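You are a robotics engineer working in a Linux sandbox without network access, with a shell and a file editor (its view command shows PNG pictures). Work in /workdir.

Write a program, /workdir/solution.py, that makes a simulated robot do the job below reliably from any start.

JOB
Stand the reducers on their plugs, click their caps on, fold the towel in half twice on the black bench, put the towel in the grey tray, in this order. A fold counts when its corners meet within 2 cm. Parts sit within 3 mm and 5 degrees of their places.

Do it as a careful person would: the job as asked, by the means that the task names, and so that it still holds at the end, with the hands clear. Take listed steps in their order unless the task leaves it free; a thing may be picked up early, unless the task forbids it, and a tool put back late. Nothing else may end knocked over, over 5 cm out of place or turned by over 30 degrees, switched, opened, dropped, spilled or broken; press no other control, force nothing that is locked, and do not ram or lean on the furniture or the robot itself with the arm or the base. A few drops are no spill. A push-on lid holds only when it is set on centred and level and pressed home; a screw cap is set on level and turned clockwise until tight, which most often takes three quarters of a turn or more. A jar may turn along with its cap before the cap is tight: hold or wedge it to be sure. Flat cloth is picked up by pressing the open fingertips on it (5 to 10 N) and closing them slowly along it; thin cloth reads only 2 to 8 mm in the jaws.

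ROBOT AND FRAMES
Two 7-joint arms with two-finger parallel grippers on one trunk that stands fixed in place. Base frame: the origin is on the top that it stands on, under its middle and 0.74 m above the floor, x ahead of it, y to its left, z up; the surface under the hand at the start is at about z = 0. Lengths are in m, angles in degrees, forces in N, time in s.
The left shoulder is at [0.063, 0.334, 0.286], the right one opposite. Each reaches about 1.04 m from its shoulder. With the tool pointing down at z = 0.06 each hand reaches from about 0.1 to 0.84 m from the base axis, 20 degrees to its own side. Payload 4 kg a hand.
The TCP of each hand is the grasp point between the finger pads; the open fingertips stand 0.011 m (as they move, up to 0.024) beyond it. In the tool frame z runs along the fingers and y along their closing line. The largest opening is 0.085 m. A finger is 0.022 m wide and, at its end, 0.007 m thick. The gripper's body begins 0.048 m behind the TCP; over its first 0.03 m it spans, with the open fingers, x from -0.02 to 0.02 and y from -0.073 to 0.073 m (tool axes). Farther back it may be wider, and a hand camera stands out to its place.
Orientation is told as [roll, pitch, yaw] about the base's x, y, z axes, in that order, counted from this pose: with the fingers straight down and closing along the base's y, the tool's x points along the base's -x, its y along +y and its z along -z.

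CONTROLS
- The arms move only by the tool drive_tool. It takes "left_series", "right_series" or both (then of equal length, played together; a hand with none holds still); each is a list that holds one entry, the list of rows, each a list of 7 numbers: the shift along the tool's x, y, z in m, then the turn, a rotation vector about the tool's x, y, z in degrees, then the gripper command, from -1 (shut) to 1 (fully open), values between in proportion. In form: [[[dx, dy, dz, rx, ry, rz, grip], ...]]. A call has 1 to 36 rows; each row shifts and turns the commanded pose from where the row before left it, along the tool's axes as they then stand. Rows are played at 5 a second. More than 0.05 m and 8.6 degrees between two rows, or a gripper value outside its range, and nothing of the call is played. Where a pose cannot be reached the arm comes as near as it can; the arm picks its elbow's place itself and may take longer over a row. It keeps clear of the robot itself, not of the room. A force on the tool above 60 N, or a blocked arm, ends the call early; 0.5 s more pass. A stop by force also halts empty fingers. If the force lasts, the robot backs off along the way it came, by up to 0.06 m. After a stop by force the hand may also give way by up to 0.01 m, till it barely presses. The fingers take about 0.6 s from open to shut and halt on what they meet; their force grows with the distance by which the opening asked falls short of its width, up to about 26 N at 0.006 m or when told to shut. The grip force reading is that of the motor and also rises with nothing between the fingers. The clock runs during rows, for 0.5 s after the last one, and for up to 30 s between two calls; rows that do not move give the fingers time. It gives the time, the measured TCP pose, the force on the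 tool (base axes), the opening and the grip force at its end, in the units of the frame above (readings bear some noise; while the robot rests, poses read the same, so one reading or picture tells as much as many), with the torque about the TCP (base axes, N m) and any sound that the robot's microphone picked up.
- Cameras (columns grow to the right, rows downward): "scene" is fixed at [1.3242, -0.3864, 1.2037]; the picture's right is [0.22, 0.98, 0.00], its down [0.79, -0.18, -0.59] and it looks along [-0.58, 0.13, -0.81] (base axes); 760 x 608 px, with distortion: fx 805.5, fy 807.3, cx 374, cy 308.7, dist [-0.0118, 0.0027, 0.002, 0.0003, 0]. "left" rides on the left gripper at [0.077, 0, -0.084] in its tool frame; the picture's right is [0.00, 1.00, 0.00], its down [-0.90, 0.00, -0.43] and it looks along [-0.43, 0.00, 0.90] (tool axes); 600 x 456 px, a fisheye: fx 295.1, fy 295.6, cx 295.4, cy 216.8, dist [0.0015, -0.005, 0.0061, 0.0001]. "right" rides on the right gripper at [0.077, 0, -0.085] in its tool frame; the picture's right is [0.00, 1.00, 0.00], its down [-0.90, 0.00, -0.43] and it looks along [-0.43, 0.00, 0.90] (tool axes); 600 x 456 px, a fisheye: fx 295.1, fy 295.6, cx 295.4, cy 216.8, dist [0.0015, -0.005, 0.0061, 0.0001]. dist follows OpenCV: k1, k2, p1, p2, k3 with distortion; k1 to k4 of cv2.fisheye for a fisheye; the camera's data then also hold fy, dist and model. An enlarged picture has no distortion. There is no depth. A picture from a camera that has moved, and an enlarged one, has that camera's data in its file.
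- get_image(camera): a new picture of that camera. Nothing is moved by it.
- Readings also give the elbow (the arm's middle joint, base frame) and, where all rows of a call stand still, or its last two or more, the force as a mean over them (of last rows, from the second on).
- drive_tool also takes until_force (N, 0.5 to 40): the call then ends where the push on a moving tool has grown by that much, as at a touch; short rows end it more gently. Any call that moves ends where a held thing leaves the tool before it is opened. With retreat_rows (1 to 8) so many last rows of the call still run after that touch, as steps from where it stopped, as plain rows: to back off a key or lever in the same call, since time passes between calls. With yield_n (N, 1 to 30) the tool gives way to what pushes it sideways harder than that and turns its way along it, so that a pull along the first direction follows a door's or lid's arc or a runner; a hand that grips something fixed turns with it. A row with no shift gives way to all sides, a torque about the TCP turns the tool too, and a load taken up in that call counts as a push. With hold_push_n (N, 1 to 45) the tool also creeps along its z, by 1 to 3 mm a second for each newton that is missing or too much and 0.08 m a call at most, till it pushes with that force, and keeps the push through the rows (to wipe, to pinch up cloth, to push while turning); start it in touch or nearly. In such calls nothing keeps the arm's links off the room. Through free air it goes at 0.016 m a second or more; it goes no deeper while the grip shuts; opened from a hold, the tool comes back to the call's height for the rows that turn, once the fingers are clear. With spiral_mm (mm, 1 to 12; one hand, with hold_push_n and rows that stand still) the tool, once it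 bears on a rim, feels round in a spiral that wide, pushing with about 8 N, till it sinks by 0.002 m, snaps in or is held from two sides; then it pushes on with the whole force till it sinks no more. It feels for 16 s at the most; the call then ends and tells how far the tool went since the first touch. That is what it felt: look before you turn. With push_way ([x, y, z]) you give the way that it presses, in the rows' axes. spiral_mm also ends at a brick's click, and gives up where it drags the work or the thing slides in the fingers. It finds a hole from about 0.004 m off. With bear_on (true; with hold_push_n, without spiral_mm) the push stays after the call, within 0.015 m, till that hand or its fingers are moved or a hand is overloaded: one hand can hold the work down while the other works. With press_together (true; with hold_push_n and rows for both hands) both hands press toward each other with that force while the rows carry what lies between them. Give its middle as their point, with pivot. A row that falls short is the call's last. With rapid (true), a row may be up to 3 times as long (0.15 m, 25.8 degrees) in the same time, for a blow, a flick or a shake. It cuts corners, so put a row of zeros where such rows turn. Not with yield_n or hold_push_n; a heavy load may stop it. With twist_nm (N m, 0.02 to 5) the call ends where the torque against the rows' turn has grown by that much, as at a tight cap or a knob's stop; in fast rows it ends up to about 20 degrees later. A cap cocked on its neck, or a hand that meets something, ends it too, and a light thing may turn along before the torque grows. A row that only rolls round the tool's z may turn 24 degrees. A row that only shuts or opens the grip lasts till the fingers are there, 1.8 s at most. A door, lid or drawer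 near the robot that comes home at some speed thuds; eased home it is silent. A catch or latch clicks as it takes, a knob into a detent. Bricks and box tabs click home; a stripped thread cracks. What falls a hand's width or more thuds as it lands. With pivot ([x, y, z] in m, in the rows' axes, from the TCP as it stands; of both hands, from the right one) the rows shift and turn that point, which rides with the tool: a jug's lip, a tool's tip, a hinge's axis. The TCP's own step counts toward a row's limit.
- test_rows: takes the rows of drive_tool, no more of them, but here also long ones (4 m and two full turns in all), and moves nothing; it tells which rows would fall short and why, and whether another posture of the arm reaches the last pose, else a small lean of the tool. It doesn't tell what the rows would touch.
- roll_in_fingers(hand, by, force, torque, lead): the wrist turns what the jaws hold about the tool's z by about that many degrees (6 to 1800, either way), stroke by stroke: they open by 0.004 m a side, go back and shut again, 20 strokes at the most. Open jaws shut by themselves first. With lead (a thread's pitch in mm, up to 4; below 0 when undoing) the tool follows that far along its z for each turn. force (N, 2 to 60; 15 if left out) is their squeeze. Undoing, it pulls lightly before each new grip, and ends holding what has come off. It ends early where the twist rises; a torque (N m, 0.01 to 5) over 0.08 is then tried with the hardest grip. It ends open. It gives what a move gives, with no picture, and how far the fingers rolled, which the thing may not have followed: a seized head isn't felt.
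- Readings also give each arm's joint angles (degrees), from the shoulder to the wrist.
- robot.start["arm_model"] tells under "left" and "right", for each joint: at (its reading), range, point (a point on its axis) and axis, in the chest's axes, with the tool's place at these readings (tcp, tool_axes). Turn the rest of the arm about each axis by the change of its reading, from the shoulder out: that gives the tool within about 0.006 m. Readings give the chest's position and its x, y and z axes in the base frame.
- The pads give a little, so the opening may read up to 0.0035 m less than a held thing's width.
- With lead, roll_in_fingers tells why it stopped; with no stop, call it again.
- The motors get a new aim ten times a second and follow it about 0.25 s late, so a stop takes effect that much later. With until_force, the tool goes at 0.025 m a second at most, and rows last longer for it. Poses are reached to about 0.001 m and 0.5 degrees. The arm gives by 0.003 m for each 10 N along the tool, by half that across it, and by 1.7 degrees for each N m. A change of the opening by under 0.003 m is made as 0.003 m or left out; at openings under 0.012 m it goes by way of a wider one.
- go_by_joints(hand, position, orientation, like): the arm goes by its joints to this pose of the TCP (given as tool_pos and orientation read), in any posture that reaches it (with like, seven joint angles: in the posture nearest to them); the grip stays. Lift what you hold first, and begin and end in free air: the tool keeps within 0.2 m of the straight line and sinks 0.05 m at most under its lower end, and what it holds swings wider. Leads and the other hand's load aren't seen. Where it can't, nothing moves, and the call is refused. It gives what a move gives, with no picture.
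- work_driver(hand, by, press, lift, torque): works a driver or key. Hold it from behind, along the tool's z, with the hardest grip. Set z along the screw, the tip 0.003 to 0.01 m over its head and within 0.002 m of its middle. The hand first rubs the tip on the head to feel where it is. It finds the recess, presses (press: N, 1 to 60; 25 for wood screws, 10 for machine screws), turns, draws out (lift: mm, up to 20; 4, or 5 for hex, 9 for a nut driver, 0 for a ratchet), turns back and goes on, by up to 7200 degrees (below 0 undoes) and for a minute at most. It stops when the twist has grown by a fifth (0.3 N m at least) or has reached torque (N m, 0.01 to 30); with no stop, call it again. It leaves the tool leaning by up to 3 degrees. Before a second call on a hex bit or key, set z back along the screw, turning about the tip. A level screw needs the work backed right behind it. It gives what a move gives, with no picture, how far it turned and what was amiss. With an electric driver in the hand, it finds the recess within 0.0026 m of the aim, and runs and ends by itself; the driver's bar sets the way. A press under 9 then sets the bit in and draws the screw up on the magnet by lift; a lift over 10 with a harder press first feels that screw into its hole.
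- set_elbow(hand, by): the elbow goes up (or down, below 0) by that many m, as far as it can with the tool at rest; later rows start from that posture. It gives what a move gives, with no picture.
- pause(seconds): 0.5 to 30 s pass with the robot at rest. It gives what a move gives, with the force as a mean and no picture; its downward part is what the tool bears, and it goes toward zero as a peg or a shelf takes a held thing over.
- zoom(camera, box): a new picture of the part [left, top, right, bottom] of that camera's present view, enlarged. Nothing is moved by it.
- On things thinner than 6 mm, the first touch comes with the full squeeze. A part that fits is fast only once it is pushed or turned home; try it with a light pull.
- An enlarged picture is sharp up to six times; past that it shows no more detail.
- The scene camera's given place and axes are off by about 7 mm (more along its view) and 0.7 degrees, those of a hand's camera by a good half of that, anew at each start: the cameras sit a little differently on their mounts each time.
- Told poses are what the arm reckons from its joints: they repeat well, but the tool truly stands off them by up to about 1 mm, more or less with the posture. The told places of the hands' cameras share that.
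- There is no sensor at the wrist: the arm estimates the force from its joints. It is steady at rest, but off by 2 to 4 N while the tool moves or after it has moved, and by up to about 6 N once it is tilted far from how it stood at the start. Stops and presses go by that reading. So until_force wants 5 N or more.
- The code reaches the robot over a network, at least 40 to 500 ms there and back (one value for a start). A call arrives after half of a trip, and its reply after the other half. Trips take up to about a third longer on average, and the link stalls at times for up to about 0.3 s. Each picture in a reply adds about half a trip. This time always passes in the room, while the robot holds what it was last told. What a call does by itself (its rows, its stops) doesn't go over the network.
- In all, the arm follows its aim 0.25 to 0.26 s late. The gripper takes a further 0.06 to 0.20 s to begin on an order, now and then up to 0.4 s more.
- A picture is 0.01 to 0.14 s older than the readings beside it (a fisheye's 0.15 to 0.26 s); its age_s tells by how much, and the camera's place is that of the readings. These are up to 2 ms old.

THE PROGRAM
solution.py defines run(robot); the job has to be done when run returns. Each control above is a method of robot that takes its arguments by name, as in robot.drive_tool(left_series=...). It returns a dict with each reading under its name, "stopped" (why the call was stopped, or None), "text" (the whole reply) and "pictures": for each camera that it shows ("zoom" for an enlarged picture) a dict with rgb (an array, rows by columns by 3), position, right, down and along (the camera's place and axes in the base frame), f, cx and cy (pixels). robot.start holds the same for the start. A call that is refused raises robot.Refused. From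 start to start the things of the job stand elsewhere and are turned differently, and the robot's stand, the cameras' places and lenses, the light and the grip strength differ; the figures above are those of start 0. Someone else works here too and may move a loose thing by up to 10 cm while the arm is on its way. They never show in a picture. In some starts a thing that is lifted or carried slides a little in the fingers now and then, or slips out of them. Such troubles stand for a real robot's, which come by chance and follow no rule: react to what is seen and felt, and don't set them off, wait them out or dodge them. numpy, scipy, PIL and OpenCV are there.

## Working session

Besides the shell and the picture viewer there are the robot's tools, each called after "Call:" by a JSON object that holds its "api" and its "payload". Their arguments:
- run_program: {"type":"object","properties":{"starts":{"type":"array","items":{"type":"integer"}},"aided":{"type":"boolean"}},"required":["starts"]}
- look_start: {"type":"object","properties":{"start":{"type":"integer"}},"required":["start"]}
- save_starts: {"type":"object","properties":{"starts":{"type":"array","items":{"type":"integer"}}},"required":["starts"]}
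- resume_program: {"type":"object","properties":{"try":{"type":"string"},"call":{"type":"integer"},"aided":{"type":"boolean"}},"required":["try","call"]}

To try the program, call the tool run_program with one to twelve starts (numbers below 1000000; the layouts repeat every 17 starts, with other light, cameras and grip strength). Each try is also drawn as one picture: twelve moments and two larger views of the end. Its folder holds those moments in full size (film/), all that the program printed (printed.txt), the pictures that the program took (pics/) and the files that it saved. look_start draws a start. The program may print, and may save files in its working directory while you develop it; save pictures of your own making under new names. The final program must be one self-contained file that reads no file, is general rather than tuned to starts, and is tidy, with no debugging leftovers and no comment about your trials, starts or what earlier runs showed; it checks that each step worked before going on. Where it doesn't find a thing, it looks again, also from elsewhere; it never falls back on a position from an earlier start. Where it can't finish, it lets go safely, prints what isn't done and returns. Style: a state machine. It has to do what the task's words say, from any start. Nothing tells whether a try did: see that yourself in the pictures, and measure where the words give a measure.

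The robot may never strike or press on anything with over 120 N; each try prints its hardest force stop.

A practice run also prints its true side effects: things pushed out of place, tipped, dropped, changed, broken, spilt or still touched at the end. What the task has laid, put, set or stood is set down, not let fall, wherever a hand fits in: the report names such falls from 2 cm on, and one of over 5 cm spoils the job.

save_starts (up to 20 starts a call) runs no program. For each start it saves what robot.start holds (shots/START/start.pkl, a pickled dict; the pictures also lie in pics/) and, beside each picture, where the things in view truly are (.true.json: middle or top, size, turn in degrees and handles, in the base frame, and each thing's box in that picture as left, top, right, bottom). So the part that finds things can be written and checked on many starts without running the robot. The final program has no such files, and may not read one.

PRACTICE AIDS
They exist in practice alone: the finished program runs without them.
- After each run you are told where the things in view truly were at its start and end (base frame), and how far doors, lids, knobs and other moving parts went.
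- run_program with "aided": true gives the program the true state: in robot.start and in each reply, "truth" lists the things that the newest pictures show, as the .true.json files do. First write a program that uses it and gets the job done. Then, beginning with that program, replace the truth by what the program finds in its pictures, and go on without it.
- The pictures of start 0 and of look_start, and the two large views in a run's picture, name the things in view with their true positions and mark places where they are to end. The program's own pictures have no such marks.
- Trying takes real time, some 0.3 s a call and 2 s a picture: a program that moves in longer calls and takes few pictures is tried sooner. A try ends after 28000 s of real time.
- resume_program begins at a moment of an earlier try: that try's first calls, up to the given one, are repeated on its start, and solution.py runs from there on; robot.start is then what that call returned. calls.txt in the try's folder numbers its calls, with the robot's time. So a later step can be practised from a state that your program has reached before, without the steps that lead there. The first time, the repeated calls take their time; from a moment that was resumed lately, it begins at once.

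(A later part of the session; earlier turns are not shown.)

```bash
cd /workdir/dev; cat src/20_things.py src/22_bench.py src/25_cloth.py
```

```text
# ---------------------------------------------------------------- the rigid things

@dataclass(frozen=True)
class Kind:
    """A round thing. Each outline is a colour measure, its sign outward, and (radius, height) circles."""
    name: str
    size: str
    radius: float
    height: float
    grip_width: float
    grip_height: float
    outlines: tuple
    colour: str = ""


def reducer_kind(size, foot, top, bore, height):
    outlines = (("bright", 0, ((top, height),)), ("bright", 1, ((bore, height),)), ("bright", -1, ((foot, 0.003),)))
    return Kind(f"{size} reducer", size, foot, height, 2 * top, height - 0.016, outlines)


def cap_kind(size, colour, radius):
    outlines = ((colour, -1, ((radius, 0.0), (radius, 0.0115))),)
    return Kind(f"{colour} cap", size, radius, 0.012, 2 * radius, 0.002, outlines, colour)


def plug_kind(size, radius):
    outlines = (("pale", -1, ((radius, 0.0), (radius, 0.0085), (radius - 0.0028, 0.012))),)
    return Kind(f"{size} plug", size, radius, 0.012, 0.0, 0.0, outlines)


REDUCERS = {"large": reducer_kind("large", 0.0275, 0.0198, 0.0118, 0.045),
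            "small": reducer_kind("small", 0.020, 0.0148, 0.0078, 0.040)}
CAPS = {"large": cap_kind("large", "red", 0.023), "small": cap_kind("small", "yellow", 0.0182)}
PLUGS = {"large": plug_kind("large", 0.0195), "small": plug_kind("small", 0.0115)}
PLATE_TOP = 0.012
PLATE_HALF = np.array([0.114, 0.070])
SEATS = [(size, np.array([x, y])) for size, y in (("large", -0.036), ("small", 0.036)) for x in (-0.075, 0.0, 0.075)]
LEAFLET_HALF = np.array([0.21, 0.0965])
LEAFLET_SLOPE = np.array([-0.134, 0.265])
BENCH_PART = ((0.0, -1.1), (1.1, 0.35))


@dataclass(eq=False)
class Part:
    kind: Kind
    place: np.ndarray
    score: float = 0.0
    level: float = 0.0


def on_bench(pose, local):
    """Plane points of a thing that stands at [x, y, yaw], in the base frame."""
    pose, local = np.asarray(pose, float), np.asarray(local, float)
    ahead = heading(pose[..., 2])
    return pose[..., :2] + local[..., :1] * ahead + local[..., 1:2] * across(ahead)


def in_frame(pose, places):
    """Base-frame places in the frame of a thing that stands at [x, y, yaw]."""
    offset, ahead = np.asarray(places, float)[..., :2] - pose[:2], heading(pose[2])
    return np.stack([offset @ ahead, offset @ across(ahead)], -1)


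def kind_edges(view, kind, foot, reach, axes=np.eye(3), outlines=None):
    """The edges of a round thing whose foot is about at this place."""
    found = []
    for measure, sign, circles in outlines or kind.outlines:
        points, normals = round_outline(view, circles, foot, axes)
        if kind in REDUCERS.values() and circles[0][1] < kind.height / 2:
            eye = (view.place - foot) @ axes
            hidden = np.zeros(len(points), bool)
            for radius, height in ((kind.grip_width / 2, kind.height), (0.8 * kind.radius, 0.016)):
                crossing = points + (eye - points) * (height - points[:, 2:]) / (eye[2] - points[:, 2:])
                hidden |= norm(crossing[:, :2]) < radius + 0.002
            points, normals = points[~hidden], normals[~hidden]
        if len(points):
            found.append(find_edges(view, measure, sign, points, foot + points @ axes.T, normals, reach))
    return found


def measure_upright(view, kind, place, level=0.0, doubt=0.004):
    """The exact place of an upright round thing that stands near this one, and how well it fits."""
    fit = 0.0
    for reach in (max(doubt / view.pixel_size(at_height(place, level)), 2.5), 2.5, 2.0):
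        edges = kind_edges(view, kind, at_height(place, level), reach)
        place, fit = fit_edges(edges, lambda xy, points: points + at_height(xy, level), place, [0.01, 0.01])
    return place, fit


def upright_score(view, plan, kind, level=0.0):
    """For each cell, how much the picture looks as if such a thing stood there."""
    blur = max(0.6, 0.4 * plan.step / view.pixel_size(at_height(plan.places.mean((0, 1)), 0.0)))
    scores = []
    for measure, sign, circles in kind.outlines:
        radius, height = np.mean(circles, 0)
        image, valid = plan.lay(view, level + height, cv2.GaussianBlur(view.colours[measure], (0, 0), blur), view.clear)
        scores.append(np.maximum(plan.ring_match(image, valid, radius, sign, 0.02), 0.0))
    return np.prod(scores, 0) ** (1 / len(scores))


def find_parts(view, plan, level=0.0):
    """The upright reducers and caps that the picture shows on this level."""
    found = []
    for kind in (*REDUCERS.values(), *CAPS.values()):
        for score, place in plan.peaks(upright_score(view, plan, kind, level), 0.4, 0.015)[:8]:
            if kind.colour:
                inside = view.read(view.colours[kind.colour], view.project(at_height(place + 0.6 * kind.radius * ring(8), level + 0.008)))
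                if np.median(inside) < 0.12:
                    continue
            place, fit = measure_upright(view, kind, place, level, doubt=0.003)
            if score * fit > 0.4:
                found.append(Part(kind, place, score * fit, level))
    kept = []
    for part in sorted(found, key=lambda p: -p.score):
        if all(norm(part.place - other.place) > 0.03 for other in kept):
            kept.append(part)
    return kept


def seat_place(plate, index):
    return on_bench(plate, SEATS[index][1])


def find_plate(view):
    """[x, y, yaw] of the blue plate, from its six plugs, or None."""
    plan = Plan(*BENCH_PART, 0.002)
    matches = {size: cv2.GaussianBlur(upright_score(view, plan, kind, PLATE_TOP), (0, 0), 1.0) for size, kind in PLUGS.items()}
    blue = plan.lay(view, PLATE_TOP, view.colours["blue"])[0]
    between = np.array([(x, y) for x in (-0.04, 0.04) for y in (-0.05, 0.0, 0.05)])
    best, plate = 0.25, None
    for _, middle in plan.peaks(matches["large"], 0.2, 0.02)[:30]:
        yaws = np.arange(0.0, 360.0, 1.5)
        poses = np.c_[middle - SEATS[1][1][1] * across(heading(yaws)), yaws]
        score = np.mean([plan.read(matches[size], on_bench(poses, local)) for size, local in SEATS], 0)
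        score *= np.mean(plan.read(blue, on_bench(poses[:, None], between)) > 0.08, 1)
        if score.max() > best:
            best, plate = score.max(), poses[score.argmax()]
    return plate


def plug_edges(view, plate, reach, seats=range(len(SEATS))):
    """The edges of the bare plugs, with their model points in the plate's frame."""
    axes = Rotation.from_euler("z", plate[2], degrees=True).as_matrix()
    found = []
    for index in seats:
        size, local = SEATS[index]
        edges = kind_edges(view, PLUGS[size], at_height(seat_place(plate, index), PLATE_TOP), reach, axes)[0]
        edges.points = edges.points + at_height(local, PLATE_TOP)
        found.append(edges)
    return found


def on_plate(plate, points):
    return at_height(on_bench(plate, points), points[:, 2])


def measure_plate(view, plate, seats=range(len(SEATS))):
    fit = 0.0
    for reach in (5.0, 3.0, 2.0):
        plate, fit = fit_edges(plug_edges(view, plate, reach, seats), on_plate, plate, [0.01, 0.01, 2.0])
    return plate, fit


def calibrate_on_plate(views, plates):
    """The error of a hand camera's mount, the plate's pose and the fit, from views of the plugs from several sides."""
    spread = np.array([0.004] * 3 + [0.008] * 3 + [0.01, 0.01, 1.0])
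    guess, steps = np.r_[np.zeros(6), plates[-1]], np.zeros(9)

    def misses(steps):
        values = guess + steps * spread
        for view in views:
            view.mount(values[:6])
        return np.concatenate([e.misses(on_plate(values[6:], e.points)) for e in edges] + [3 * steps])

    for reach in (7.0, 3.0, 2.0):
        edges = [e for view, plate in zip(views, plates) for e in plug_edges(view, plate, reach)]
        steps = least_squares(misses, steps, loss="soft_l1", f_scale=0.6).x
        fit = np.sum(np.abs(misses(steps)) < 1.2) / sum(e.sought for e in edges)
        values = guess + steps * spread
        plates = [values[6:]] * len(views)
    return values[:6], values[6:], fit


def calibrate_on_parts(view, seen, known):
    """The error of a camera's mount, from where its picture shows things whose places are known."""
    def middles(parts):
        return np.array([at_height(p.place, 0.7 * p.kind.height) for p in parts])

    offsets = [k.place - s.place for s in seen for k in known if s.kind == k.kind and norm(k.place - s.place) < 0.07]
    if len(offsets) < 3:
        return None
    shift = max(offsets, key=lambda o: sum(norm(o - other) < 0.012 for other in offsets))
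    pairs = [(s, k) for s in seen for k in known if s.kind == k.kind and norm(k.place - s.place - shift) < 0.02]
    if len(pairs) < 3:
        return None
    pixels = view.project(middles([s for s, _ in pairs]))
    points = middles([k for _, k in pairs])
    spread = np.array([0.004] * 3 + [0.008] * 3) * (1 if view.fisheye else 2)
    steps = least_squares(lambda s: np.r_[(view.mount(s * spread).project(points) - pixels).ravel(), 0.5 * s],
                          np.zeros(6), loss="soft_l1", f_scale=0.7).x
    return steps * spread


def measure_held(view, kind, foot):
    """Where the foot of a held part is, by how much the part has swung about the closing line, and the fit."""
    axes = view.tool[1]

    def swung(angle):
        return Rotation.from_rotvec(axes[:, 1] * angle, degrees=True).as_matrix()

    def placed(values, points):
        return foot + kind.height * UP + values[:3] + (points - kind.height * UP) @ swung(values[3]).T

    def refine(guess, spread):
        values, fit = guess, 0.0
        for reach in (6.0, 4.0, 2.5, 2.0):
            edges = kind_edges(view, kind, placed(values, np.zeros(3)), reach, swung(values[3]))
            values, fit = fit_edges(edges, placed, guess, spread)
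        return values, fit

    values, fit = refine(np.zeros(4), [0.003, 0.003, 0.0001, 0.1] if kind.colour else [0.003, 0.003, 0.001, 3.0])
    if fit < (0.42 if kind.colour else 0.6):
        slides = [0.004 * axes[:, 0], -0.004 * axes[:, 0], -0.004 * UP, -0.009 * UP]
        others = [refine(np.r_[slide, 0.0], [0.003, 0.003, 0.001, 3.0]) for slide in slides]
        values, fit = max([(values, fit)] + others, key=lambda found: found[1] - 20 * norm(found[0][:3]))
    return placed(values, np.zeros(3)), values[3], fit


def leaflet_points(leaflet, along, up):
    """Points of the leaflet's face, by their distance along its foot and their share of its height."""
    local = np.stack([along, -LEAFLET_HALF[1] - LEAFLET_SLOPE[0] * up], -1)
    places = on_bench(leaflet, local)
    return at_height(places, LEAFLET_SLOPE[1] * up)


def find_leaflet(view):
    """[x, y, yaw] of the standing leaflet, from its light sheet and its dark blue panel, and how well it fits."""
    bench = np.percentile(view.colours["bright"][view.clear > 0], 25)
    paper = np.clip((view.colours["bright"] - bench - 0.15) / 0.25, 0, 1) * (np.abs(view.colours["pale"]) < 0.2)
    panel = np.clip(view.colours["blue"] / 0.15, 0, 1)
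    spots = np.clip(np.maximum(view.colours["red"], view.colours["yellow"]) / 0.2, 0, 1)
    marks = [(paper, grid(np.linspace(-0.195, 0.195, 9), [0.035, 0.5]), 1.0),
             (paper, grid([-0.2, -0.1, 0.04, 0.2], [0.1, 0.25, 0.4]), 1.0),
             (paper, grid(np.linspace(-0.195, 0.195, 9), [-0.04]), -1.0),
             (panel, grid([0.062, 0.102, 0.146, 0.187], [0.1, 0.21, 0.355]), 1.5),
             (spots, grid([0.081, 0.124, 0.167], [0.14, 0.29]), 1.0)]

    def score(poses, blur):
        total = 0.0
        for image, where, weight in marks:
            where = where.reshape(-1, 2)
            pixels = view.project(leaflet_points(poses[:, None], where[:, 0], where[:, 1]))
            total = total + weight * view.read(cv2.GaussianBlur(image.astype(np.float32), (0, 0), blur), pixels).mean(1)
        return total

    poses = grid(np.arange(-0.2, 0.8, 0.016), np.arange(-1.0, 0.0, 0.016), np.arange(30.0, 200.0, 6.0)).reshape(-1, 3)
    first = view.read(cv2.GaussianBlur(panel, (0, 0), 5), view.project(leaflet_points(poses, np.array(0.124), np.array(0.22))))
    poses = poses[first > 0.15]
    if not len(poses):
        return None, 0.0
    near = grid(*[np.linspace(-0.012, 0.012, 7)] * 2, np.linspace(-4, 4, 7)).reshape(-1, 3)
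    poses = (poses[np.argsort(-score(poses, 3.0))[:12], None] + near).reshape(-1, 3)
    scores = score(poses, 1.0)
    return poses[scores.argmax()], float(scores.max())




# ---------------------------------------------------------------- the bench and the tray

BENCH_DEPTH = 0.68
TRAY_HALF = 0.1215
TRAY_RIM = 0.025
SQUARE = np.array([[-1, -1], [1, -1], [1, 1], [-1, 1]])


def grey_slopes(view, plan, z):
    """The slopes of the brightness along the plan's axes, cut off at 1, where the picture is neither hidden nor coloured."""
    coloured = np.max([view.colours[name] for name in ("green", "blue", "red", "yellow")], 0) > 0.13
    usable = cv2.erode(np.uint8((view.clear > 0) & ~coloured), np.ones((5, 5), np.uint8))
    image, usable = plan.lay(view, z, cv2.GaussianBlur(view.colours["bright"], (0, 0), 0.7), usable)
    slopes = np.stack([cv2.Sobel(image, cv2.CV_32F, dx, dy, scale=0.125) for dx, dy in ((0, 1), (1, 0))], -1)
    return slopes * ((usable > 0.99) / (norm(slopes) + 8 * plan.step))[..., None]


def find_tray(view):
    """[x, y, yaw] of the square tray, and the share of its rim along which the picture has an edge."""
    def best_of(plan, yaws):
        slopes = grey_slopes(view, plan, TRAY_RIM)
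        reach = int(1.45 * TRAY_HALF / plan.step)
        offsets = grid(*[np.arange(-reach, reach + 1.0)] * 2) * plan.step
        found = []
        for yaw in yaws:
            sides = []
            for out in heading([yaw, yaw + 90]):
                edge = np.float32(np.abs(slopes @ out) - np.abs(slopes @ across(out)))
                for sign in (-1, 1):
                    side = np.exp(-0.5 * ((offsets @ out - sign * TRAY_HALF) / (0.002 + 0.3 * plan.step)) ** 2) * (np.abs(offsets @ across(out)) < 0.105)
                    sides.append(cv2.filter2D(edge, -1, side / side.sum(), borderType=cv2.BORDER_CONSTANT))
            score = np.mean(np.sqrt(np.maximum(sides, 0.0)), 0) ** 2
            cell = np.unravel_index(score.argmax(), score.shape)
            found.append((float(score[cell]), np.r_[plan.place(cell), yaw]))
        return max(found, key=lambda pair: pair[0])

    _, tray = best_of(Plan((-0.15, -0.45), (0.75, 0.55), 0.004), np.arange(0.0, 90.0, 3.0))
    score, tray = best_of(Plan.around(tray, 0.19, 0.0015), tray[2] + np.arange(-3.0, 3.1, 0.75))
    return tray, score


def find_brink(view, plate):
    """[x, y, yaw] of the bench's front edge beside the plate, with the bench to the left of yaw, and how well it fits."""
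    plan = Plan.around(view.place, 0.5, 0.002)
    slopes = grey_slopes(view, plan, 0.0)
    along = np.arange(-0.3, 0.3, 0.01)[:, None] * [1, 0]
    abreast = in_frame(plate, view.place)[0]
    tries = grid(np.arange(0.1, 0.5, 0.001), np.arange(-12.0, 12.1, 0.25)).reshape(-1, 2)
    lines = np.c_[on_bench(plate, np.c_[np.full(len(tries), abreast), tries[:, 0]]), plate[2] + 180 + tries[:, 1]]
    rise = np.float32(slopes @ across(heading(plate[2])))
    scores = plan.read(np.maximum(rise, 0.0), on_bench(lines[:, None], along)).mean(1)
    return lines[scores.argmax()], float(scores.max())
# ---------------------------------------------------------------- the towel's outline

@dataclass
class Tip:
    """A point at which the towel's outline turns; its flaw is small where it looks like a flat corner."""
    place: np.ndarray
    inward: np.ndarray
    flaw: float


def fit_line(points):
    """A point and the direction of the line through these points."""
    line = cv2.fitLine(np.float32(points) * 1000, cv2.DIST_HUBER, 1.0, 0.01, 0.01).ravel().astype(float)
    return line[2:] / 1000, line[:2] * np.sign(line[:2] @ (points[-1] - points[0]))


def crossing(first, second):
    (a, along_a), (b, along_b) = first, second
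    slant = along_a @ across(along_b)
    return a + along_a * ((b - a) @ across(along_b)) / (slant if abs(slant) > 0.05 else 0.05)


def long_side_first(corners):
    sides = norm(np.roll(corners, -1, 0) - corners)
    return np.roll(corners, -int(sides[1::2].sum() > sides[::2].sum()), 0)


class Outline:
    """The towel as a picture shows it from above: points round it, counterclockwise and one STEP apart."""
    STEP = 0.002

    def __init__(self, view, points, hidden):
        self.view, self.points, self.hidden = view, points, hidden
        self.area = cv2.contourArea(np.float32(points))
        self.middle = (points.min(0) + points.max(0)) / 2

    @classmethod
    def find(cls, view, level=0.003):
        green = view.colours["green"]
        excess = cv2.GaussianBlur((green * (view.bright + 15)).astype(np.float32), (0, 0), 0.5)
        share = excess / np.maximum(cv2.dilate(excess, np.ones((5, 5), np.uint8)), 4.0)
        plan = Plan((-0.15, -0.95), (1.0, 0.45), 0.001)
        green, share, clear = plan.lay(view, level, green, share, view.clear)
        cloth = cv2.morphologyEx(np.uint8((green > 0.045) & (share > 0.45) & (clear > 0.99)), cv2.MORPH_CLOSE, np.ones((5, 5), np.uint8))
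        labels, count = ndimage.label(cloth)
        sure = np.bincount(labels[green > 0.12], minlength=count + 2)[1:]
        if sure.max() * plan.step ** 2 < 0.002:
            return None
        border = max(cv2.findContours(np.uint8(labels == 1 + sure.argmax()), cv2.RETR_EXTERNAL, cv2.CHAIN_APPROX_NONE)[0], key=len)
        border = ndimage.gaussian_filter1d(plan.place(border[:, 0, ::-1]), 1.5, axis=0, mode="wrap")
        if cv2.contourArea(np.float32(border), oriented=True) < 0:
            border = border[::-1]
        length = np.r_[0, np.cumsum(norm(np.diff(border, axis=0)))]
        points = np.stack([np.interp(np.arange(0, length[-1], cls.STEP), length, axis) for axis in border.T], -1)
        return cls(view, points, plan.read(cv2.erode(clear, np.ones((9, 9), np.uint8)), points) < 0.99)

    def stretch(self, index, near, far):
        """The points from near to far along the outline from this one; backward where these are negative."""
        steps = np.arange(round(abs(near) / self.STEP), round(abs(far) / self.STEP) + 1)
        return self.points[(index + int(np.sign(far)) * steps) % len(self.points)]

    def covers(self, places):
        """How far inside the outline these places lie."""
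        border = np.float32(self.points * 1000)
        return np.array([cv2.pointPolygonTest(border, (1000 * x, 1000 * y), True) for x, y in np.reshape(places, (-1, 2))]) / 1000

    def tips(self):
        """The outline's tips, the most corner-like first."""
        span = int(0.024 / self.STEP)
        ahead, behind = (unit(np.roll(self.points, shift, 0) - self.points) for shift in (-span, span))
        angle = (bearing(behind) - bearing(ahead)) % 360
        tips = []
        for index in np.flatnonzero((angle < 140) & (angle <= ndimage.minimum_filter1d(angle, 2 * span, mode="wrap")) & ~self.hidden):
            sides = [self.stretch(index, 0.008, far) for far in (0.05, -0.05)]
            lines = [fit_line(side) for side in sides]
            bent = max(np.abs((side - point) @ across(along)).max() for side, (point, along) in zip(sides, lines))
            square = abs((bearing(lines[1][1]) - bearing(lines[0][1])) % 360 - 90)
            blunt = norm(crossing(*lines) - self.points[index])
            flaw = square / 15 + bent / 0.004 + max(blunt - 0.003, 0) / 0.006
            tips.append(Tip(self.points[index], unit(ahead[index] + behind[index]), float(flaw)))
        return sorted(tips, key=lambda tip: tip.flaw)

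    def quadrangle(self):
        """The corners of the quadrangle that the outline follows, with a long side first, and how far its sides stray from it."""
        corners = cv2.boxPoints(cv2.minAreaRect(np.float32(self.points * 1000))).astype(float) / 1000
        for _ in range(2):
            ends = np.sort(norm(self.points - corners[:, None]).argmin(1))
            lengths = (np.roll(ends, -1) - ends) % len(self.points) * self.STEP
            sides = [self.stretch(end, min(0.026, length / 3), max(length - 0.026, 2 * length / 3, self.STEP)) for end, length in zip(ends, lengths)]
            lines = [fit_line(side) for side in sides]
            corners = np.array([crossing(lines[k - 1], lines[k]) for k in range(4)])
        stray = max(np.abs((side - point) @ across(along)).max() for side, (point, along) in zip(sides, lines))
        return long_side_first(corners), stray
```

```bash
cd /workdir/dev; cat src/40_fit.py; cat t_lay.py; cat h1.py; cat res.sh; cat summ.py
```

```text
# ---------------------------------------------------------------- reducers and caps

CARRY_HEIGHT = 0.074
FINGER_PLAY = 0.024
BARE, STOOD, COVERED, CLICKED = range(4)


class Fitter:
    """Finds the reducers and caps and fits them on the plate."""

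    def __init__(self, body, room):
        self.body, self.room = body, room
        self.hand = "right"
        self.loose = []
        self.heap = []
        self.seats = [BARE] * len(SEATS)
        self.snapped = set()
        self.held = None

    # ------------------------------------------------------------ what stands where

    def posts(self, but=None, seat=None):
        """The things on the bench as upright cylinders, without one loose part or one seat."""
        posts = []
        for part in self.loose:
            if part is not but:
                kind = part.kind
                posts += [(*part.place, kind.radius, part.level + 0.012),
                          (*part.place, max(kind.grip_width / 2, 0.8 * kind.radius), part.level + kind.height)]
        for index, (size, _) in enumerate(SEATS):
            top = PLATE_TOP + (REDUCERS[size].height + 0.003 if self.seats[index] else PLUGS[size].height)
            if index != seat:
                posts.append((*seat_place(self.room.plate, index), CAPS[size].radius, top))
        if but is None or not but.level:
            rim = [*grid(np.linspace(-0.104, 0.104, 15), [-0.06, 0.06]).reshape(-1, 2),
                   *grid([-0.104, 0.104], np.linspace(-0.045, 0.045, 7)).reshape(-1, 2)]
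            posts += [(*place, 0.011, PLATE_TOP) for place in on_bench(self.room.plate, rim)]
        return posts

    def update_room(self):
        self.room.posts = np.array(self.posts() + self.heap)

    def note_heap(self, view):
        """Keep the hand off the crumpled towel."""
        outline = Outline.find(view, 0.015)
        if outline is not None:
            places = Plan(outline.points.min(0), outline.points.max(0), 0.025).places.reshape(-1, 2)
            self.heap = [(*place, 0.014, min(0.01 + 1.3 * depth, 0.08)) for place, depth in zip(places, outline.covers(places)) if depth > 0.006]

    def note(self, view, middle, half=0.3):
        """Bring the list of loose parts up to date with a picture."""
        def plain(part):
            """Whether a part that stood here could not be missed in the picture."""
            around = at_height(part.place + 0.03 * ring(8), 0.0)
            return (view.fisheye and not part.level and norm(part.place - view.place[:2]) < 0.8 * view.place[2]
                    and np.all(np.abs(part.place - middle[:2]) < half - 0.04) and view.shows(around).all() and view.shows(around + 0.045 * UP).all())

        seen = [part for part in find_parts(view, Plan.around(middle, half, 0.0015))
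                if np.any(np.abs(in_frame(self.room.plate, part.place)) > PLATE_HALF + 0.008)
                and self.room.in_sight(view, part.place) and not self.behind_plate(view, part)]
        if view.camera == "scene":
            seen = [part for part in seen if all(norm(old.place - part.place) > 0.03 for old in self.loose)]
        self.loose = seen + [old for old in self.loose if not plain(old) and all(norm(old.place - part.place) > 0.03 for part in seen)]
        self.update_room()

    def behind_plate(self, view, part):
        """Whether what looks like this loose part is one that has been fitted on the plate."""
        pixel = view.project(at_height(part.place, part.kind.height))
        top = view.on_level(pixel, self.level_of(part.kind) + part.kind.height)
        return any(state and norm(seat_place(self.room.plate, seat) - top) < 0.018 for seat, state in enumerate(self.seats))

    def forget(self, place):
        self.loose = [part for part in self.loose if norm(part.place - place) > 0.012]
        self.update_room()

    def level_of(self, kind):
        """The height at which the foot of such a part comes to rest on its seat."""
        return PLATE_TOP + (REDUCERS[kind.size].height - 0.009 if kind.colour else 0.0)

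    def is_seated(self, view, kind, seat):
        goal = seat_place(self.room.plate, seat)
        place, match = measure_upright(view, kind, goal, self.level_of(kind), doubt=0.003)
        dbg('  seated?', kind.name, seat, (place - goal) * 1e3, match)
        return match > 0.5 and norm(place - goal) < 0.003

    def read_seats(self, view):
        """Correct the seats' states where the picture plainly tells otherwise."""
        for seat, (size, _) in enumerate(SEATS):
            if self.is_seated(view, CAPS[size], seat):
                self.seats[seat] = max(self.seats[seat], COVERED)
            elif self.is_seated(view, REDUCERS[size], seat):
                self.seats[seat] = STOOD
            elif self.is_seated(view, PLUGS[size], seat):
                self.seats[seat] = BARE
        self.update_room()

    def calibrate(self):
        """Measure the plate from several sides, which also tells how the hand's camera is mounted."""
        room, views, plates = self.room, [], []
        for height, turn in ((0.26, 0), (0.13, -85), (0.11, 0), (0.13, 85)):
            view = room.look(self.hand, room.plate[:2], height, turn)
            plate = find_plate(view)
            if plate is not None:
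                room.plate = measure_plate(view, plate)[0]
                views.append(view)
                plates.append(room.plate)
        if len(views) < 3:
            raise Trouble("the plate isn't seen from enough sides")
        self.body.mounts[self.hand], room.plate, fit = calibrate_on_plate(views, plates)
        dbg('calibration', len(views), fit, self.body.mounts[self.hand] * 1e3)
        if fit < 0.6:
            raise Trouble("the views of the plate don't agree")
        return views

    def search(self, kind):
        """Look along the bench until a part of this kind is seen."""
        room = self.room
        for spot in ((0.0, 0.14), (-0.25, 0.12), (0.2, 0.12), (-0.45, 0.12), (-0.3, -0.05), (0.3, 0.0)):
            place = on_bench(room.plate, spot)
            self.note(room.look(self.hand, place, 0.2), place, 0.35)
            if any(part.kind == kind for part in self.loose):
                return
        self.note(self.body.view("scene"), room.plate, 0.7)
        if not any(part.kind == kind for part in self.loose):
            raise Trouble(f"no {kind.name} is to be seen")

    # ------------------------------------------------------------ taking a part

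    def grip_poses(self, kind, foot, lean):
        """Poses, one for each yaw, at which the fingers hold a part whose foot is here."""
        yaws = self.body.middle_yaw(self.hand, foot) + np.arange(-135.0, 136.0, 7.5)
        poses = np.c_[np.tile(foot, (len(yaws), 1)), yaws, np.full(len(yaws), lean), np.zeros(len(yaws))]
        tilt = np.radians(abs(lean))
        tips = foot[2] + kind.grip_height + (0.011 if kind.colour else 0.004) * np.sin(tilt)
        above_tips = (kind.height - kind.grip_height) * (0.5 if kind.colour else 0.8)
        poses[:, :3] = at_height(foot, tips + above_tips) - tool_axes(poses)[..., 2] * (tip_reach(kind.grip_width) - above_tips / np.cos(tilt))
        return poses

    def choose(self, part, seat, heap):
        """The strain and the poses at which to take the part and to fit it; they share their lean."""
        kind, width = part.kind, part.kind.grip_width + FINGER_PLAY
        best = None
        for lean in (0, 6, -6, 12, -12, 18, -18, 24, -24, 30, -30, 36, -36, 42, 48):
            if best and best[0] < abs(lean) / 3:
                break
            takes = self.grip_poses(kind, at_height(part.place, part.level), lean)
            fits = self.grip_poses(kind, at_height(seat_place(self.room.plate, seat), self.level_of(kind)), lean)
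            strain = (self.room.strain(self.hand, takes, width, self.posts(but=part) + heap, rise=0.09)[:, None]
                      + self.room.strain(self.hand, fits, width - 0.008, self.posts(but=part, seat=seat))
                      + np.abs(takes[:, None, 3] - fits[:, 3]) / 150 + abs(lean) / 3)
            take, fit = np.unravel_index(strain.argmin(), strain.shape)
            if best is None or strain.min() < best[0]:
                best = strain.min(), takes[take], fits[fit]
        return best

    def pick(self, kind, seat):
        """Take a loose part of this kind; returns the pose at which it is to be fitted."""
        body, hand = self.body, self.hand
        for heap in (self.heap, []):
            options = [(*self.choose(part, seat, heap), part) for part in self.loose if part.kind == kind]
            strain, take, fit, part = min(options, key=lambda o: o[0] + 3 * norm(o[3].place - self.room.plate[:2]))
            if strain < 100:
                break
        else:
            self.forget(part.place)
            raise Trouble(f"there is no way to take a {kind.name}")
        over = take[2] + kind.height - kind.grip_height + 0.012
        self.room.travel(hand, raised(take, max(take[2] + 0.06, 0.09)), CARRY_HEIGHT + 0.025, kind.grip_width + FINGER_PLAY)
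        place = part.place
        for close in (False, True):
            if close:
                body.settle(hand, raised(take, over))
            view = body.view(hand)
            found, match = measure_upright(view, kind, place, part.level, doubt=0.006)
            dbg('look', kind.name, found, (found - place) * 1e3, match, take, strain)
            if match < 0.55 or norm(found - place) > 0.012:
                self.forget(part.place)
                self.note(self.room.look(hand, place, 0.17), place)
                raise Trouble(f"the {kind.name} is no longer where it was")
            if not close:
                self.note(view, place, 0.15)
            take, place = shifted(take, found - place), found
        body.settle(hand, raised(take, over))
        if body.lower(hand, take[2], 12.0, speed=0.025) and body.place(hand)[2] > take[2] + 0.003:
            body.lift(hand, 0.06)
            raise Trouble(f"the fingers met something beside the {kind.name}")
        body.settle(hand, take)
        body.grip({hand: kind.grip_width - 0.012}, rows=3, rest=2)
        self.forget(place)
        self.held = kind, (at_height(place, part.level) - body.place(hand)) @ body.axes(hand)
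        if not self.holding():
            self.let_go()
            raise Trouble(f"the fingers missed the {kind.name}")
        return fit

    def holding(self):
        return self.held is not None and abs(self.body.width(self.hand) - self.held[0].grip_width + 0.001) < 0.005

    def foot(self):
        return self.body.place(self.hand) + self.body.axes(self.hand) @ self.held[1]

    def let_go(self, rise=0.045):
        kind, self.held = self.held[0], None
        self.body.grip({self.hand: kind.grip_width + FINGER_PLAY - 0.008}, rows=2)
        self.body.lift(self.hand, rise)

    # ------------------------------------------------------------ fitting it

    def with_foot_at(self, pose, place):
        pose = pose.copy()
        pose[:3] = place - tool_axes(pose) @ self.held[1]
        return pose

    def carry(self, pose, place, height):
        """Take the held part over this place, with its foot at this height."""
        crossing = self.with_foot_at(pose, at_height(place, CARRY_HEIGHT))[2]
        self.room.travel(self.hand, self.with_foot_at(pose, at_height(place, height)), crossing, speed=0.2)

    def aim(self, pose, place, height):
        """See how the part sits in the fingers, and bring it upright and exactly over the place."""
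        body, hand, kind = self.body, self.hand, self.held[0]
        foot, swing, match = measure_held(body.view(hand), kind, self.foot())
        dbg('held', (foot - self.foot()) * 1e3, swing, match, body.width(hand) * 1e3)
        if not self.holding():
            raise Trouble(f"the {kind.name} has slipped out")
        pose = pose.copy()
        if match > (0.42 if kind.colour else 0.5):
            self.held = kind, (foot - body.place(hand)) @ body.axes(hand)
            if abs(swing) > 3.0:
                pose[4] = body.pose(hand)[4] - swing
        body.settle(hand, self.with_foot_at(pose, at_height(place, height)))

    def set_down(self, level):
        """Lower the held part until it bears; returns how far above this level it has stopped."""
        body, hand = self.body, self.hand
        body.lower(hand, body.place(hand)[2] - self.foot()[2] + level + 0.003, 12.0, speed=0.02)
        body.push_down(hand, 7.0, 3)
        dbg('down', (self.foot()[2] - level) * 1e3, body.force(hand))
        return self.foot()[2] - level

    def fit(self, seat, pose):
        """Set the held part on its seat, let it go and see that it is there."""
        body, hand, kind = self.body, self.hand, self.held[0]
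        place, level = seat_place(self.room.plate, seat), self.level_of(kind)
        body.sounds = ""
        self.snapped.discard(seat)
        self.carry(pose, place, level + 0.03)
        for _ in range(2):
            self.aim(pose, place, level + 0.016)
            if self.set_down(level) > 0.005:
                body.push_down(hand, 9.0, 4, spiral_mm=4.0)
                dbg('spiral', (self.foot()[2] - level) * 1e3, body.reading['stopped'])
            if self.holding() and self.foot()[2] - level < 0.005:
                break
            body.lift(hand, 0.022)
        else:
            raise Trouble(f"the {kind.name} doesn't go on its seat")
        self.let_go()
        if not self.is_seated(body.view(hand), kind, seat) and not self.is_seated(self.room.look(hand, place, 0.14), kind, seat):
            raise Trouble(f"the {kind.name} isn't on its seat")
        self.seats[seat] = COVERED if kind.colour else STOOD
        if "snap" in body.sounds:
            self.snapped.add(seat)
        self.update_room()

    def click(self, seat):
        """Press the middle of a cap with the shut fingertips until it snaps."""
        body, hand, kind = self.body, self.hand, CAPS[SEATS[seat][0]]
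        top = at_height(seat_place(self.room.plate, seat), self.level_of(kind) + kind.height)
        poses = np.c_[np.zeros((57, 3)), grid(body.middle_yaw(hand, top) + np.arange(-135.0, 136.0, 15.0), [0.0, 8.0, -8.0], [0.0]).reshape(-1, 3)]
        poses[:, :3] = top + 0.008 * UP - tool_axes(poses)[..., 2] * tip_reach(0.0)
        strain = self.room.strain(hand, poses, 0.0, self.posts(seat=seat)) + np.abs(poses[:, 4]) + np.abs(poses[:, 3] - body.pose(hand)[3]) / 30
        pose = poses[strain.argmin()]
        self.room.travel(hand, pose, pose[2] + 0.012, 0.0, speed=0.12)
        body.sounds = ""
        for force in (32.0, 42.0):
            body.push_down(hand, 8.0, 3)
            z = body.place(hand)[2]
            body.push_down(hand, force, 5)
            dbg('press', force, (z - pose[2] + 0.008) * 1e3, (body.place(hand) - pose[:3] + 0.008 * UP) * 1e3, body.force(hand), body.sounds)
            body.move({hand: shifted(pose, [0, 0, 0.012])}, speed=0.1)
            if "snap" in body.sounds or seat in self.snapped:
                self.seats[seat] = CLICKED
                return
        raise Trouble(f"the {kind.name} doesn't click")

    def put_aside(self):
        """Set the held part on a free place of the bench."""
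        kind, pose = self.held[0], self.body.pose(self.hand)
        places = on_bench(self.room.plate, grid(np.arange(-0.35, 0.2, 0.025), np.arange(-0.05, 0.2, 0.025)).reshape(-1, 2))
        places = places[np.all(norm(places[:, None] - self.room.posts[:, :2]) - self.room.posts[:, 2] > 0.055, 1) & (self.room.clearance(places) > 0.05)]
        poses = np.array([self.with_foot_at(pose, place) for place in at_height(places, 0.0)])
        place = places[np.argmin(self.room.strain(self.hand, poses, kind.grip_width + FINGER_PLAY) + 10 * norm(places - pose[:2]))]
        self.carry(pose, place, 0.02)
        self.set_down(0.0)
        self.let_go()
        self.loose.append(Part(kind, place))
        self.update_room()
exec(open('/workdir/dev/t_map.py').read().split("if __name__")[0])
np.set_printoptions(linewidth=200, suppress=True, precision=3)
ims = []
for n in map(int, sys.argv[1:]):
    body, room = setup(n); cloth = Cloth(body, room)
    h = cloth.home[2]
    cases = [('short in', Drape.of(0.254, 0.372, 0.02, 0.294, 0.294, True), [1], {'left': 135, 'right': 45 }),
             ('short out', Drape.of(0.254, 0.372, 0.02, 0.294, 0.294, True), [-1], {'left': 45, 'right': 135}),
             ('long in', Drape.of(0.348, 0.273, 0.02, 0.39, 0.39, True), [1], {'left': -45, 'right': 45}),
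             ('long out', Drape.of(0.348, 0.273, 0.02, 0.39, 0.39, True), [-1], {'left': 45, 'right': 135}),
             ('diag', Drape.of(0.43, 0.24, 0.02, 0.48, 0.2), [1, -1], {'left': 0, 'right': 0}),
             ('fold', Drape.of(0.27, 0.195, 0.0, 0.294, 0.294, True), [1, -1], {'left': 0, 'right': 0})]
    for name, drape, senses, turns in cases:
        t = time.time(); best = None
        for a, b in itertools.product((0, 180, -180), repeat=2):
            T = {'left': turns['left'] + a, 'right': turns['right'] + b}
            if max(abs(T[k] + h - body.middle_yaw(k, cloth.home[:2])) for k in HANDS) > 135: continue
            t = time.time(); r = cloth.plan_lay(drape, T, senses); dt = time.time() - t
            if best is None or r[0] < best[0][0]: best = r, T, dt
        (cost, end, spans), T, dt = best
        im, px = canvas(body, room)
        cv2.polylines(im, [px(on_bench(end, drape.corners))], True, (0, 255, 0))
        for k, col in (('left', (255, 80, 80)), ('right', (80, 160, 255))):
            tips = cloth.pair_tips(spans, k); cv2.polylines(im, [px(tips)], False, col); cv2.circle(im, tuple(px(tips[-1])), 4, col)
        cv2.circle(im, tuple(px(cloth.home)), 3, (255, 255, 0))
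        cv2.putText(im, '%d %s %.1f (%.1fs) %s' % (n, name, cost, dt, [int(np.abs(body.tilt(k, cloth.pair_tips(spans, k))).max()) for k in HANDS]), (75, 15), 0, 0.45, (255, 255, 0), 1)
        ims.append(im[:270, 70:390])
sheet(ims, 6)

def run(robot):
    job = dev_setup(robot)
    job.folder = Folder(job.body, job.room); job.stage = "towel"
    job.run("study")
#!/bin/bash
cd /workdir; for R in $(ls -d runs/* | tail -${1:-1}); do echo $R; grep -v -E '^layout|outline|unmoved' $R/dbg.txt | awk '{k=$1; if(k=="[pinch]"&&p==k) next; p=k; print}' | sed -E 's/ sides \[[^]]*\] diag \[[^]]*\] open [0-9.]*//; s/0\.([0-9]{3})/\1/g' | cut -c1-170; done; date
import sys,glob,re,numpy as np
for R in sorted(glob.glob('/workdir/runs/%s_*'%sys.argv[1]),key=lambda r:int(r.split('start')[-1])):
    try: L=open(R+'/dbg.txt').read().split('\n')
    except: continue
    print('#####',R.split('/')[-1]); out=''; on=False
    for l in L:
        if l.startswith('== study'): on=True
        if l.startswith('TROUBLE'): out+=' !!'+l[8:75].strip()+'!!'
        if not on: continue
        if l.startswith('== '):
            w=l.split()
            if w[1]=='study': print(out) if out.strip() else 0; out='%5s'%w[2]
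            else: out+=' >'+w[1].replace('lay_by_','')
        elif '[survey]' in l:
            c=np.array([float(x) for x in re.findall(r'-?\d+\.\d+',l.split('sides')[0])]).reshape(4,3); s=np.linalg.norm(c-np.roll(c,-1,0),axis=1)*1e3
            out+=' z'+','.join('%.0f'%(z*1e3) for z in c[:,2])+' s'+','.join('%.0f'%v for v in s)
            if s.max()<60: out+=' MAX'+l.split('MAX')[1]
        elif l.startswith('  outline'): w=l.split(); out+=' #%s a%.2f'%(w[1],float(w[3]))+(' hid' if w[5]!='0' else '')
        elif l.startswith('  shape'):
            v=[float(x) for x in re.findall(r'-?\d+\.\d+',l)]
            if max(map(abs,v[:4]))<30: out+=' [%s: %s sk%.0f st%.0f bl %s]'%(l.split()[1],','.join('%.0f'%x for x in v[:4]),v[4],v[5],','.join('%.0f'%x for x in v[6:10]))
        elif l.startswith('  pinched'): out+=' p'+'/'.join('%.1f'%float(x) for x in re.findall(r'\d+\.\d+',l))
    print(out)
    try: print(open(R+'/printed.txt').read()[-400:].strip()) if open(R+'/printed.txt').read().strip() else 0
    except: pass
```

```bash
cd /workdir; ls runs/059_start4 runs/059_start4/film | head -40; for s in 4 8; do grep -n -B6 -A12 TROUBLE runs/059_start$s/dbg.txt | head -70 | cut -c1-200; done; cat dev/t_map.py | head -40; cat dev/lib.py
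```

```text
runs/059_start4:
calls.txt
dbg.txt
film
film.png
pics
printed.txt
solution.py

runs/059_start4/film:
00_0s.png
01_26s.png
02_52s.png
03_69s.png
04_97s.png
05_120s.png
06_157s.png
07_186s.png
08_225s.png
09_254s.png
10_301s.png
11_342s.png
7-12 [[large reducer [0.353 -0.932]] [small reducer [0.471 -0.812]] [small reducer [0.377 -0.805]] [small reducer [0.465 -0.438]] [red cap [0.220 -0.420]] [large reducer [0.343 -0.394]] [red cap [0.47
8-== choose 32 (36)
9-== fetch 32 (36)
10-look large reducer [0.485 -0.708] [1.4 -0.155] 0.774 [0.484 -0.707 0.052 138.6 0.000 0.000] 0.292
11-look large reducer [0.485 -0.708] [-0.257 -0.083] 0.838 [0.485 -0.708 0.052 138.6 0.000 0.000] 0.292
12-== fit 49 (48)
13:TROUBLE fit the load has left the fingers stopped in row 9 (right hand): the held thing left the tool; the commanded pose is now the measured one  
14-== regain 52 (50)
15-  seated? red cap 0 [0.000 0.000] 0.000
16-  seated? large reducer 0 [1.1 -1.3] 0.056
17-  seated? large plug 0 [0.158 -0.009] 1.0
18-  seated? red cap 1 [3.3 -3.0] 0.050
19-  seated? large reducer 1 [-0.482 0.300] 0.047
20-  seated? large plug 1 [0.341 -0.006] 1.0
21-  seated? red cap 2 [0.644 0.071] 0.050
22-  seated? large reducer 2 [0.802 -0.689] 0.038
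23-  seated? large plug 2 [0.229 0.029] 1.0
24-  seated? yellow cap 3 [0.511 -1.9] 0.067
25-  seated? small reducer 3 [4.0 1.3] 0.053
--
32-  seated? small plug 5 [0.263 0.129] 1.0
33-== choose 57 (57)
34-== fetch 57 (57)
35-look large reducer [0.354 -0.933] [1.2 -1.1] 0.774 [0.353 -0.932 0.052 123.5 0.000 0.000] 0.771
36-look large reducer [0.354 -0.933] [0.025 -0.048] 0.829 [0.354 -0.933 0.052 123.5 0.000 0.000] 0.771
37-== fit 69 (67)
38:TROUBLE fit the load has left the fingers stopped in row 4 (right hand): the held thing left the tool; the commanded pose is now the measured one  
39-== regain 71 (69)
40-  seated? red cap 0 [0.000 0.000] 0.000
41-  seated? large reducer 0 [3.3 -0.737] 0.075
42-  seated? large plug 0 [0.171 -0.216] 1.0
43-  seated? red cap 1 [2.4 -1.1] 0.075
44-  seated? large reducer 1 [0.532 -0.035] 0.047
45-  seated? large plug 1 [0.276 -0.089] 1.0
46-  seated? red cap 2 [0.839 -0.271] 0.050
47-  seated? large reducer 2 [0.747 -0.686] 0.029
48-  seated? large plug 2 [0.212 0.006] 1.0
49-  seated? yellow cap 3 [3.4 -2.2] 0.067
50-  seated? small reducer 3 [2.4 1.4] 0.048
--
70-== fit 126 (116)
71-held [-0.451 0.231 -0.946] -0.157 0.923 39.0
72-down -0.444 [-1.0 2.3 3.4]
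73-  seated? large reducer 1 [0.235 -0.410] 0.971
74-== choose 139 (129)
75-== fetch 139 (129)
76:TROUBLE fetch no large reducer is to be seen None             
77-== choose 166 (157)
78-== fetch 166 (157)
79:TROUBLE fetch no large reducer is to be seen None                   
80-== choose 195 (185)
81-== fetch 195 (185)
82:TROUBLE fetch no large reducer is to be seen None                         
83-== choose 224 (215)
84-== fetch 224 (215)
85:TROUBLE fetch no large reducer is to be seen None                               
86-== choose 252 (243)
87-== fetch 252 (243)
88:TROUBLE fetch no large reducer is to be seen None                                     
89-== choose 281 (271)
90-== fetch 281 (271)
91:TROUBLE fetch no large reducer is to be seen None                                           
92-== choose 310 (301)
93-== fetch 310 (301)
94:TROUBLE fetch no large reducer is to be seen None                                                 
31-  seated? large reducer 2 [0.585 0.006] 0.922
32-== choose 113 (120)
33-== fetch 113 (120)
34-look small reducer [0.614 -0.259] [-0.240 -0.745] 0.913 [0.614 -0.259 0.048 187.9 0.000 0.000] 0.879
35-look small reducer [0.614 -0.259] [-0.010 0.343] 0.971 [0.614 -0.259 0.048 187.9 0.000 0.000] 0.879
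36-== fit 124 (129)
37:TROUBLE fit the load has left the fingers stopped in row 6 (right hand): the held thing left the tool; the commanded pose is now the measured one  
38-== regain 125 (131)
39-  seated? red cap 0 [0.000 0.000] 0.000
40-  seated? large reducer 0 [1.1 -0.081] 0.943
41-  seated? red cap 1 [5.9 0.853] 0.125
42-  seated? large reducer 1 [0.531 -0.509] 0.972
43-  seated? red cap 2 [1.4 -3.5] 0.200
44-  seated? large reducer 2 [0.629 0.610] 0.943
45-  seated? yellow cap 3 [-0.562 -4.6] 0.065
46-  seated? small reducer 3 [-1.7 1.7] 0.052
47-  seated? small plug 3 [-0.238 -0.055] 1.0
48-  seated? yellow cap 4 [0.693 -0.329] 0.125
49-  seated? small reducer 4 [2.9 -0.849] 0.048
--
66-== fit 164 (170)
67-held [0.025 0.680 -1.7] 0.613 0.829 29.3
68-down -1.9 [-5.9 1.1 7.1]
69-  seated? small reducer 4 [1.1 -0.312] 0.922
70-== choose 176 (182)
71-== fetch 176 (182)
72:TROUBLE fetch no small reducer is to be seen None               
73-== choose 197 (208)
74-== fetch 197 (208)
75:TROUBLE fetch no small reducer is to be seen None                     
76-== choose 220 (238)
77-== fetch 220 (238)
78:TROUBLE fetch no small reducer is to be seen None                           
79-== choose 242 (264)
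80-== fetch 242 (264)
81:TROUBLE fetch no small reducer is to be seen None                                 
82-== choose 265 (290)
83-== fetch 265 (290)
84:TROUBLE fetch no small reducer is to be seen None                                       
85-== choose 288 (317)
86-== fetch 288 (317)
87:TROUBLE fetch no small reducer is to be seen None                                             
88-== choose 311 (343)
89-== fetch 311 (343)
90:TROUBLE fetch no small reducer is to be seen None                                                   
91-== choose 334 (367)
92-== fetch 334 (367)
93:TROUBLE fetch no small reducer is to be seen None                                                         
exec(open('/workdir/dev/lib.py').read())
import ast
class FakeRobot:
    def __init__(s, st): s.start = st
def state(n):
    t = open(glob.glob(f'/workdir/runs/043_start{n}/dbg.txt')[0]).read()
    return ast.literal_eval(t[t.rindex('STATE') + 6:].splitlines()[0])
def setup(n):
    body = Body(FakeRobot(start(n))); room = Room(body); S = state(n)
    for k in ('brink', 'plate', 'leaflet', 'tray'): setattr(room, k, np.array(S[k]))
    f = Fitter(body, room); f.seats = [CLICKED] * 6; f.update_room()
    return body, room
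def canvas(body, room, step=0.0025):
    loc = grid(np.arange(-0.12, 0.7, step), np.arange(0.62, -0.55, -step))[..., ::-1]
    P = on_bench(room.brink, loc)
    im = np.zeros(P.shape[:2] + (3,)) + 40
    im[room.clearance(P) > 0] = 110
    for h, ch in (('left', 0), ('right', 2)):
        d = norm(P - body.shoulder[h][:2])
        im[(np.abs(d - 0.25) < 0.002) | (np.abs(d - 0.72) < 0.002), ch] = 255
    def px(p):
        l = in_frame(room.brink, p); return np.stack([(0.62 - l[..., 0]) / step, (l[..., 1] + 0.12) / step], -1).round().astype(np.int32)
    return np.uint8(im), px
if __name__ == '__main__':
    ims = []
    for n in (0, 2, 4, 5, 6, 7, 8, 9, 11, 12, 14, 15):
        body, room = setup(n); im, px = canvas(body, room)
        c = [t for t in truth(n) if t['name'] == 'towel'][0]['own_corners']
        for k, p in enumerate(c): cv2.putText(im, str(k), tuple(px(np.array(p[:2])) + [-4, 4]), 0, 0.45, (0, 255, 0), 1)
        cv2.putText(im, str(n), (5, 15), 0, 0.5, (255, 255, 0), 1)
        ims.append(im)
    sheet(ims, 4)
import glob,os,pickle,json,time,sys
from PIL import Image
for _f in sorted(glob.glob('/workdir/dev/src/*.py')): exec(compile(open(_f).read(),_f,'exec'))
def start(n): return pickle.load(open(f'/workdir/shots/{n}/start.pkl','rb'))
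def truth(n):
    T=[]
    for c in ('scene','right','left'):
        for t in json.load(open(f'/workdir/shots/{n}/pics/000_{c}.true.json'))['things']:
            if not any(u['name']==t['name'] and u.get('centre')==t.get('centre') for u in T): T.append(t)
    return T
def sview(s,c):
    tool=None if c=='scene' else (np.array(s[c+'_tool_pos']),Rotation.from_euler('xyz',s[c+'_orientation'],degrees=True).as_matrix()@TOOL_DOWN,s[c+'_width'])
    return View(s['pictures'][c],c,tool)
def loadpic(path):
    d = json.load(open(path[:-4] + '.json')); d['rgb'] = np.array(Image.open(path).convert('RGB')); return d
CAMAX=np.array([[0,1,0],[-.903,0,-.43],[-.43,0,.903]])
def fview(path,width=0.085,mount=None):
    p=loadpic(path); c=path[:-4].split('_')[-1]; tool=None
    if c in HANDS:
        M=np.array([p['right'],p['down'],p['along']]); R=M.T@CAMAX; tool=(np.array(p['position'])-R@[.077,0,-.0845],R,width)
    v=View(p,c,tool)
    return v.mount(mount) if mount is not None else v
def sheet(ims,cols,out='/workdir/view/t.png',scale=1):
    ims=[np.dstack([i]*3) if i.ndim==2 else i for i in ims]
    h=max(i.shape[0] for i in ims); w=max(i.shape[1] for i in ims); rows=(len(ims)+cols-1)//cols
    W=np.zeros((rows*h,cols*w,3),np.uint8)
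    for k,i in enumerate(ims): W[k//cols*h:k//cols*h+i.shape[0],k%cols*w:k%cols*w+i.shape[1]]=np.clip(i,0,255)
    if scale!=1: W=cv2.resize(W,None,fx=scale,fy=scale,interpolation=cv2.INTER_AREA)
    Image.fromarray(W).save(out)
```

```bash
cd /workdir; ls runs/059_start4/pics | grep png | tr '\n' ' '; echo; ls runs/059_start8/pics | grep png | tr '\n' ' '; echo; grep -n -i -E "left the tool" runs/059_start*/calls.txt | cut -c1-300; sed -n 1,3p runs/059_start4/calls.txt | cut -c1-300; grep -l "left the fingers" runs/*/dbg.txt
```

```text
000_left.png 000_right.png 000_scene.png 004_right.png 007_right.png 010_right.png 013_right.png 016_right.png 019_right.png 021_right.png 028_right.png 031_right.png 033_right.png 036_right.png 042_right.png 045_right.png 047_right.png 050_right.png 059_right.png 068_right.png 070_right.png 075_right.png 084_right.png 091_right.png 093_right.png 096_right.png 098_right.png 101_right.png 103_right.png 106_right.png 107_scene.png 109_right.png 111_right.png 114_right.png 117_right.png 119_right.png 121_right.png 122_scene.png 124_right.png 126_right.png 129_right.png 131_right.png 133_right.png 136_right.png 137_scene.png 139_right.png 141_right.png 144_right.png 146_right.png 148_right.png 151_right.png 152_scene.png 154_right.png 156_right.png 158_right.png 161_right.png 163_right.png 165_right.png 167_scene.png 169_right.png 171_right.png 173_right.png 176_right.png 178_right.png 180_right.png 181_scene.png 183_right.png 185_right.png 187_right.png 190_right.png 192_right.png 194_right.png 195_scene.png 
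000_left.png 000_right.png 000_scene.png 005_right.png 007_right.png 010_right.png 012_right.png 015_right.png 018_right.png 022_right.png 035_right.png 044_right.png 047_right.png 050_right.png 059_right.png 068_right.png 071_right.png 074_right.png 084_right.png 091_right.png 094_right.png 096_right.png 104_right.png 106_right.png 109_right.png 111_right.png 119_right.png 128_right.png 131_right.png 134_right.png 140_right.png 149_right.png 151_right.png 153_right.png 156_right.png 158_right.png 160_right.png 163_right.png 164_scene.png 166_right.png 168_right.png 170_right.png 173_right.png 175_right.png 178_right.png 179_scene.png 181_right.png 183_right.png 185_right.png 188_right.png 190_right.png 192_right.png 193_scene.png 195_right.png 197_right.png 199_right.png 202_right.png 204_right.png 206_right.png 207_scene.png 209_right.png 211_right.png 213_right.png 216_right.png 218_right.png 220_right.png 221_scene.png 223_right.png 225_right.png 227_right.png 229_right.png 232_right.png 234_right.png 235_scene.png 237_right.png 239_right.png 241_right.png 243_right.png 246_right.png 248_right.png 249_scene.png 251_right.png 253_right.png 255_right.png 257_right.png 260_right.png 262_right.png 263_scene.png 
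1 6.7 s drive_tool
2 11.3 s drive_tool
3 11.8 s get_image
runs/043_start8/dbg.txt
runs/059_start4/dbg.txt
runs/059_start5/dbg.txt
runs/059_start8/dbg.txt
```

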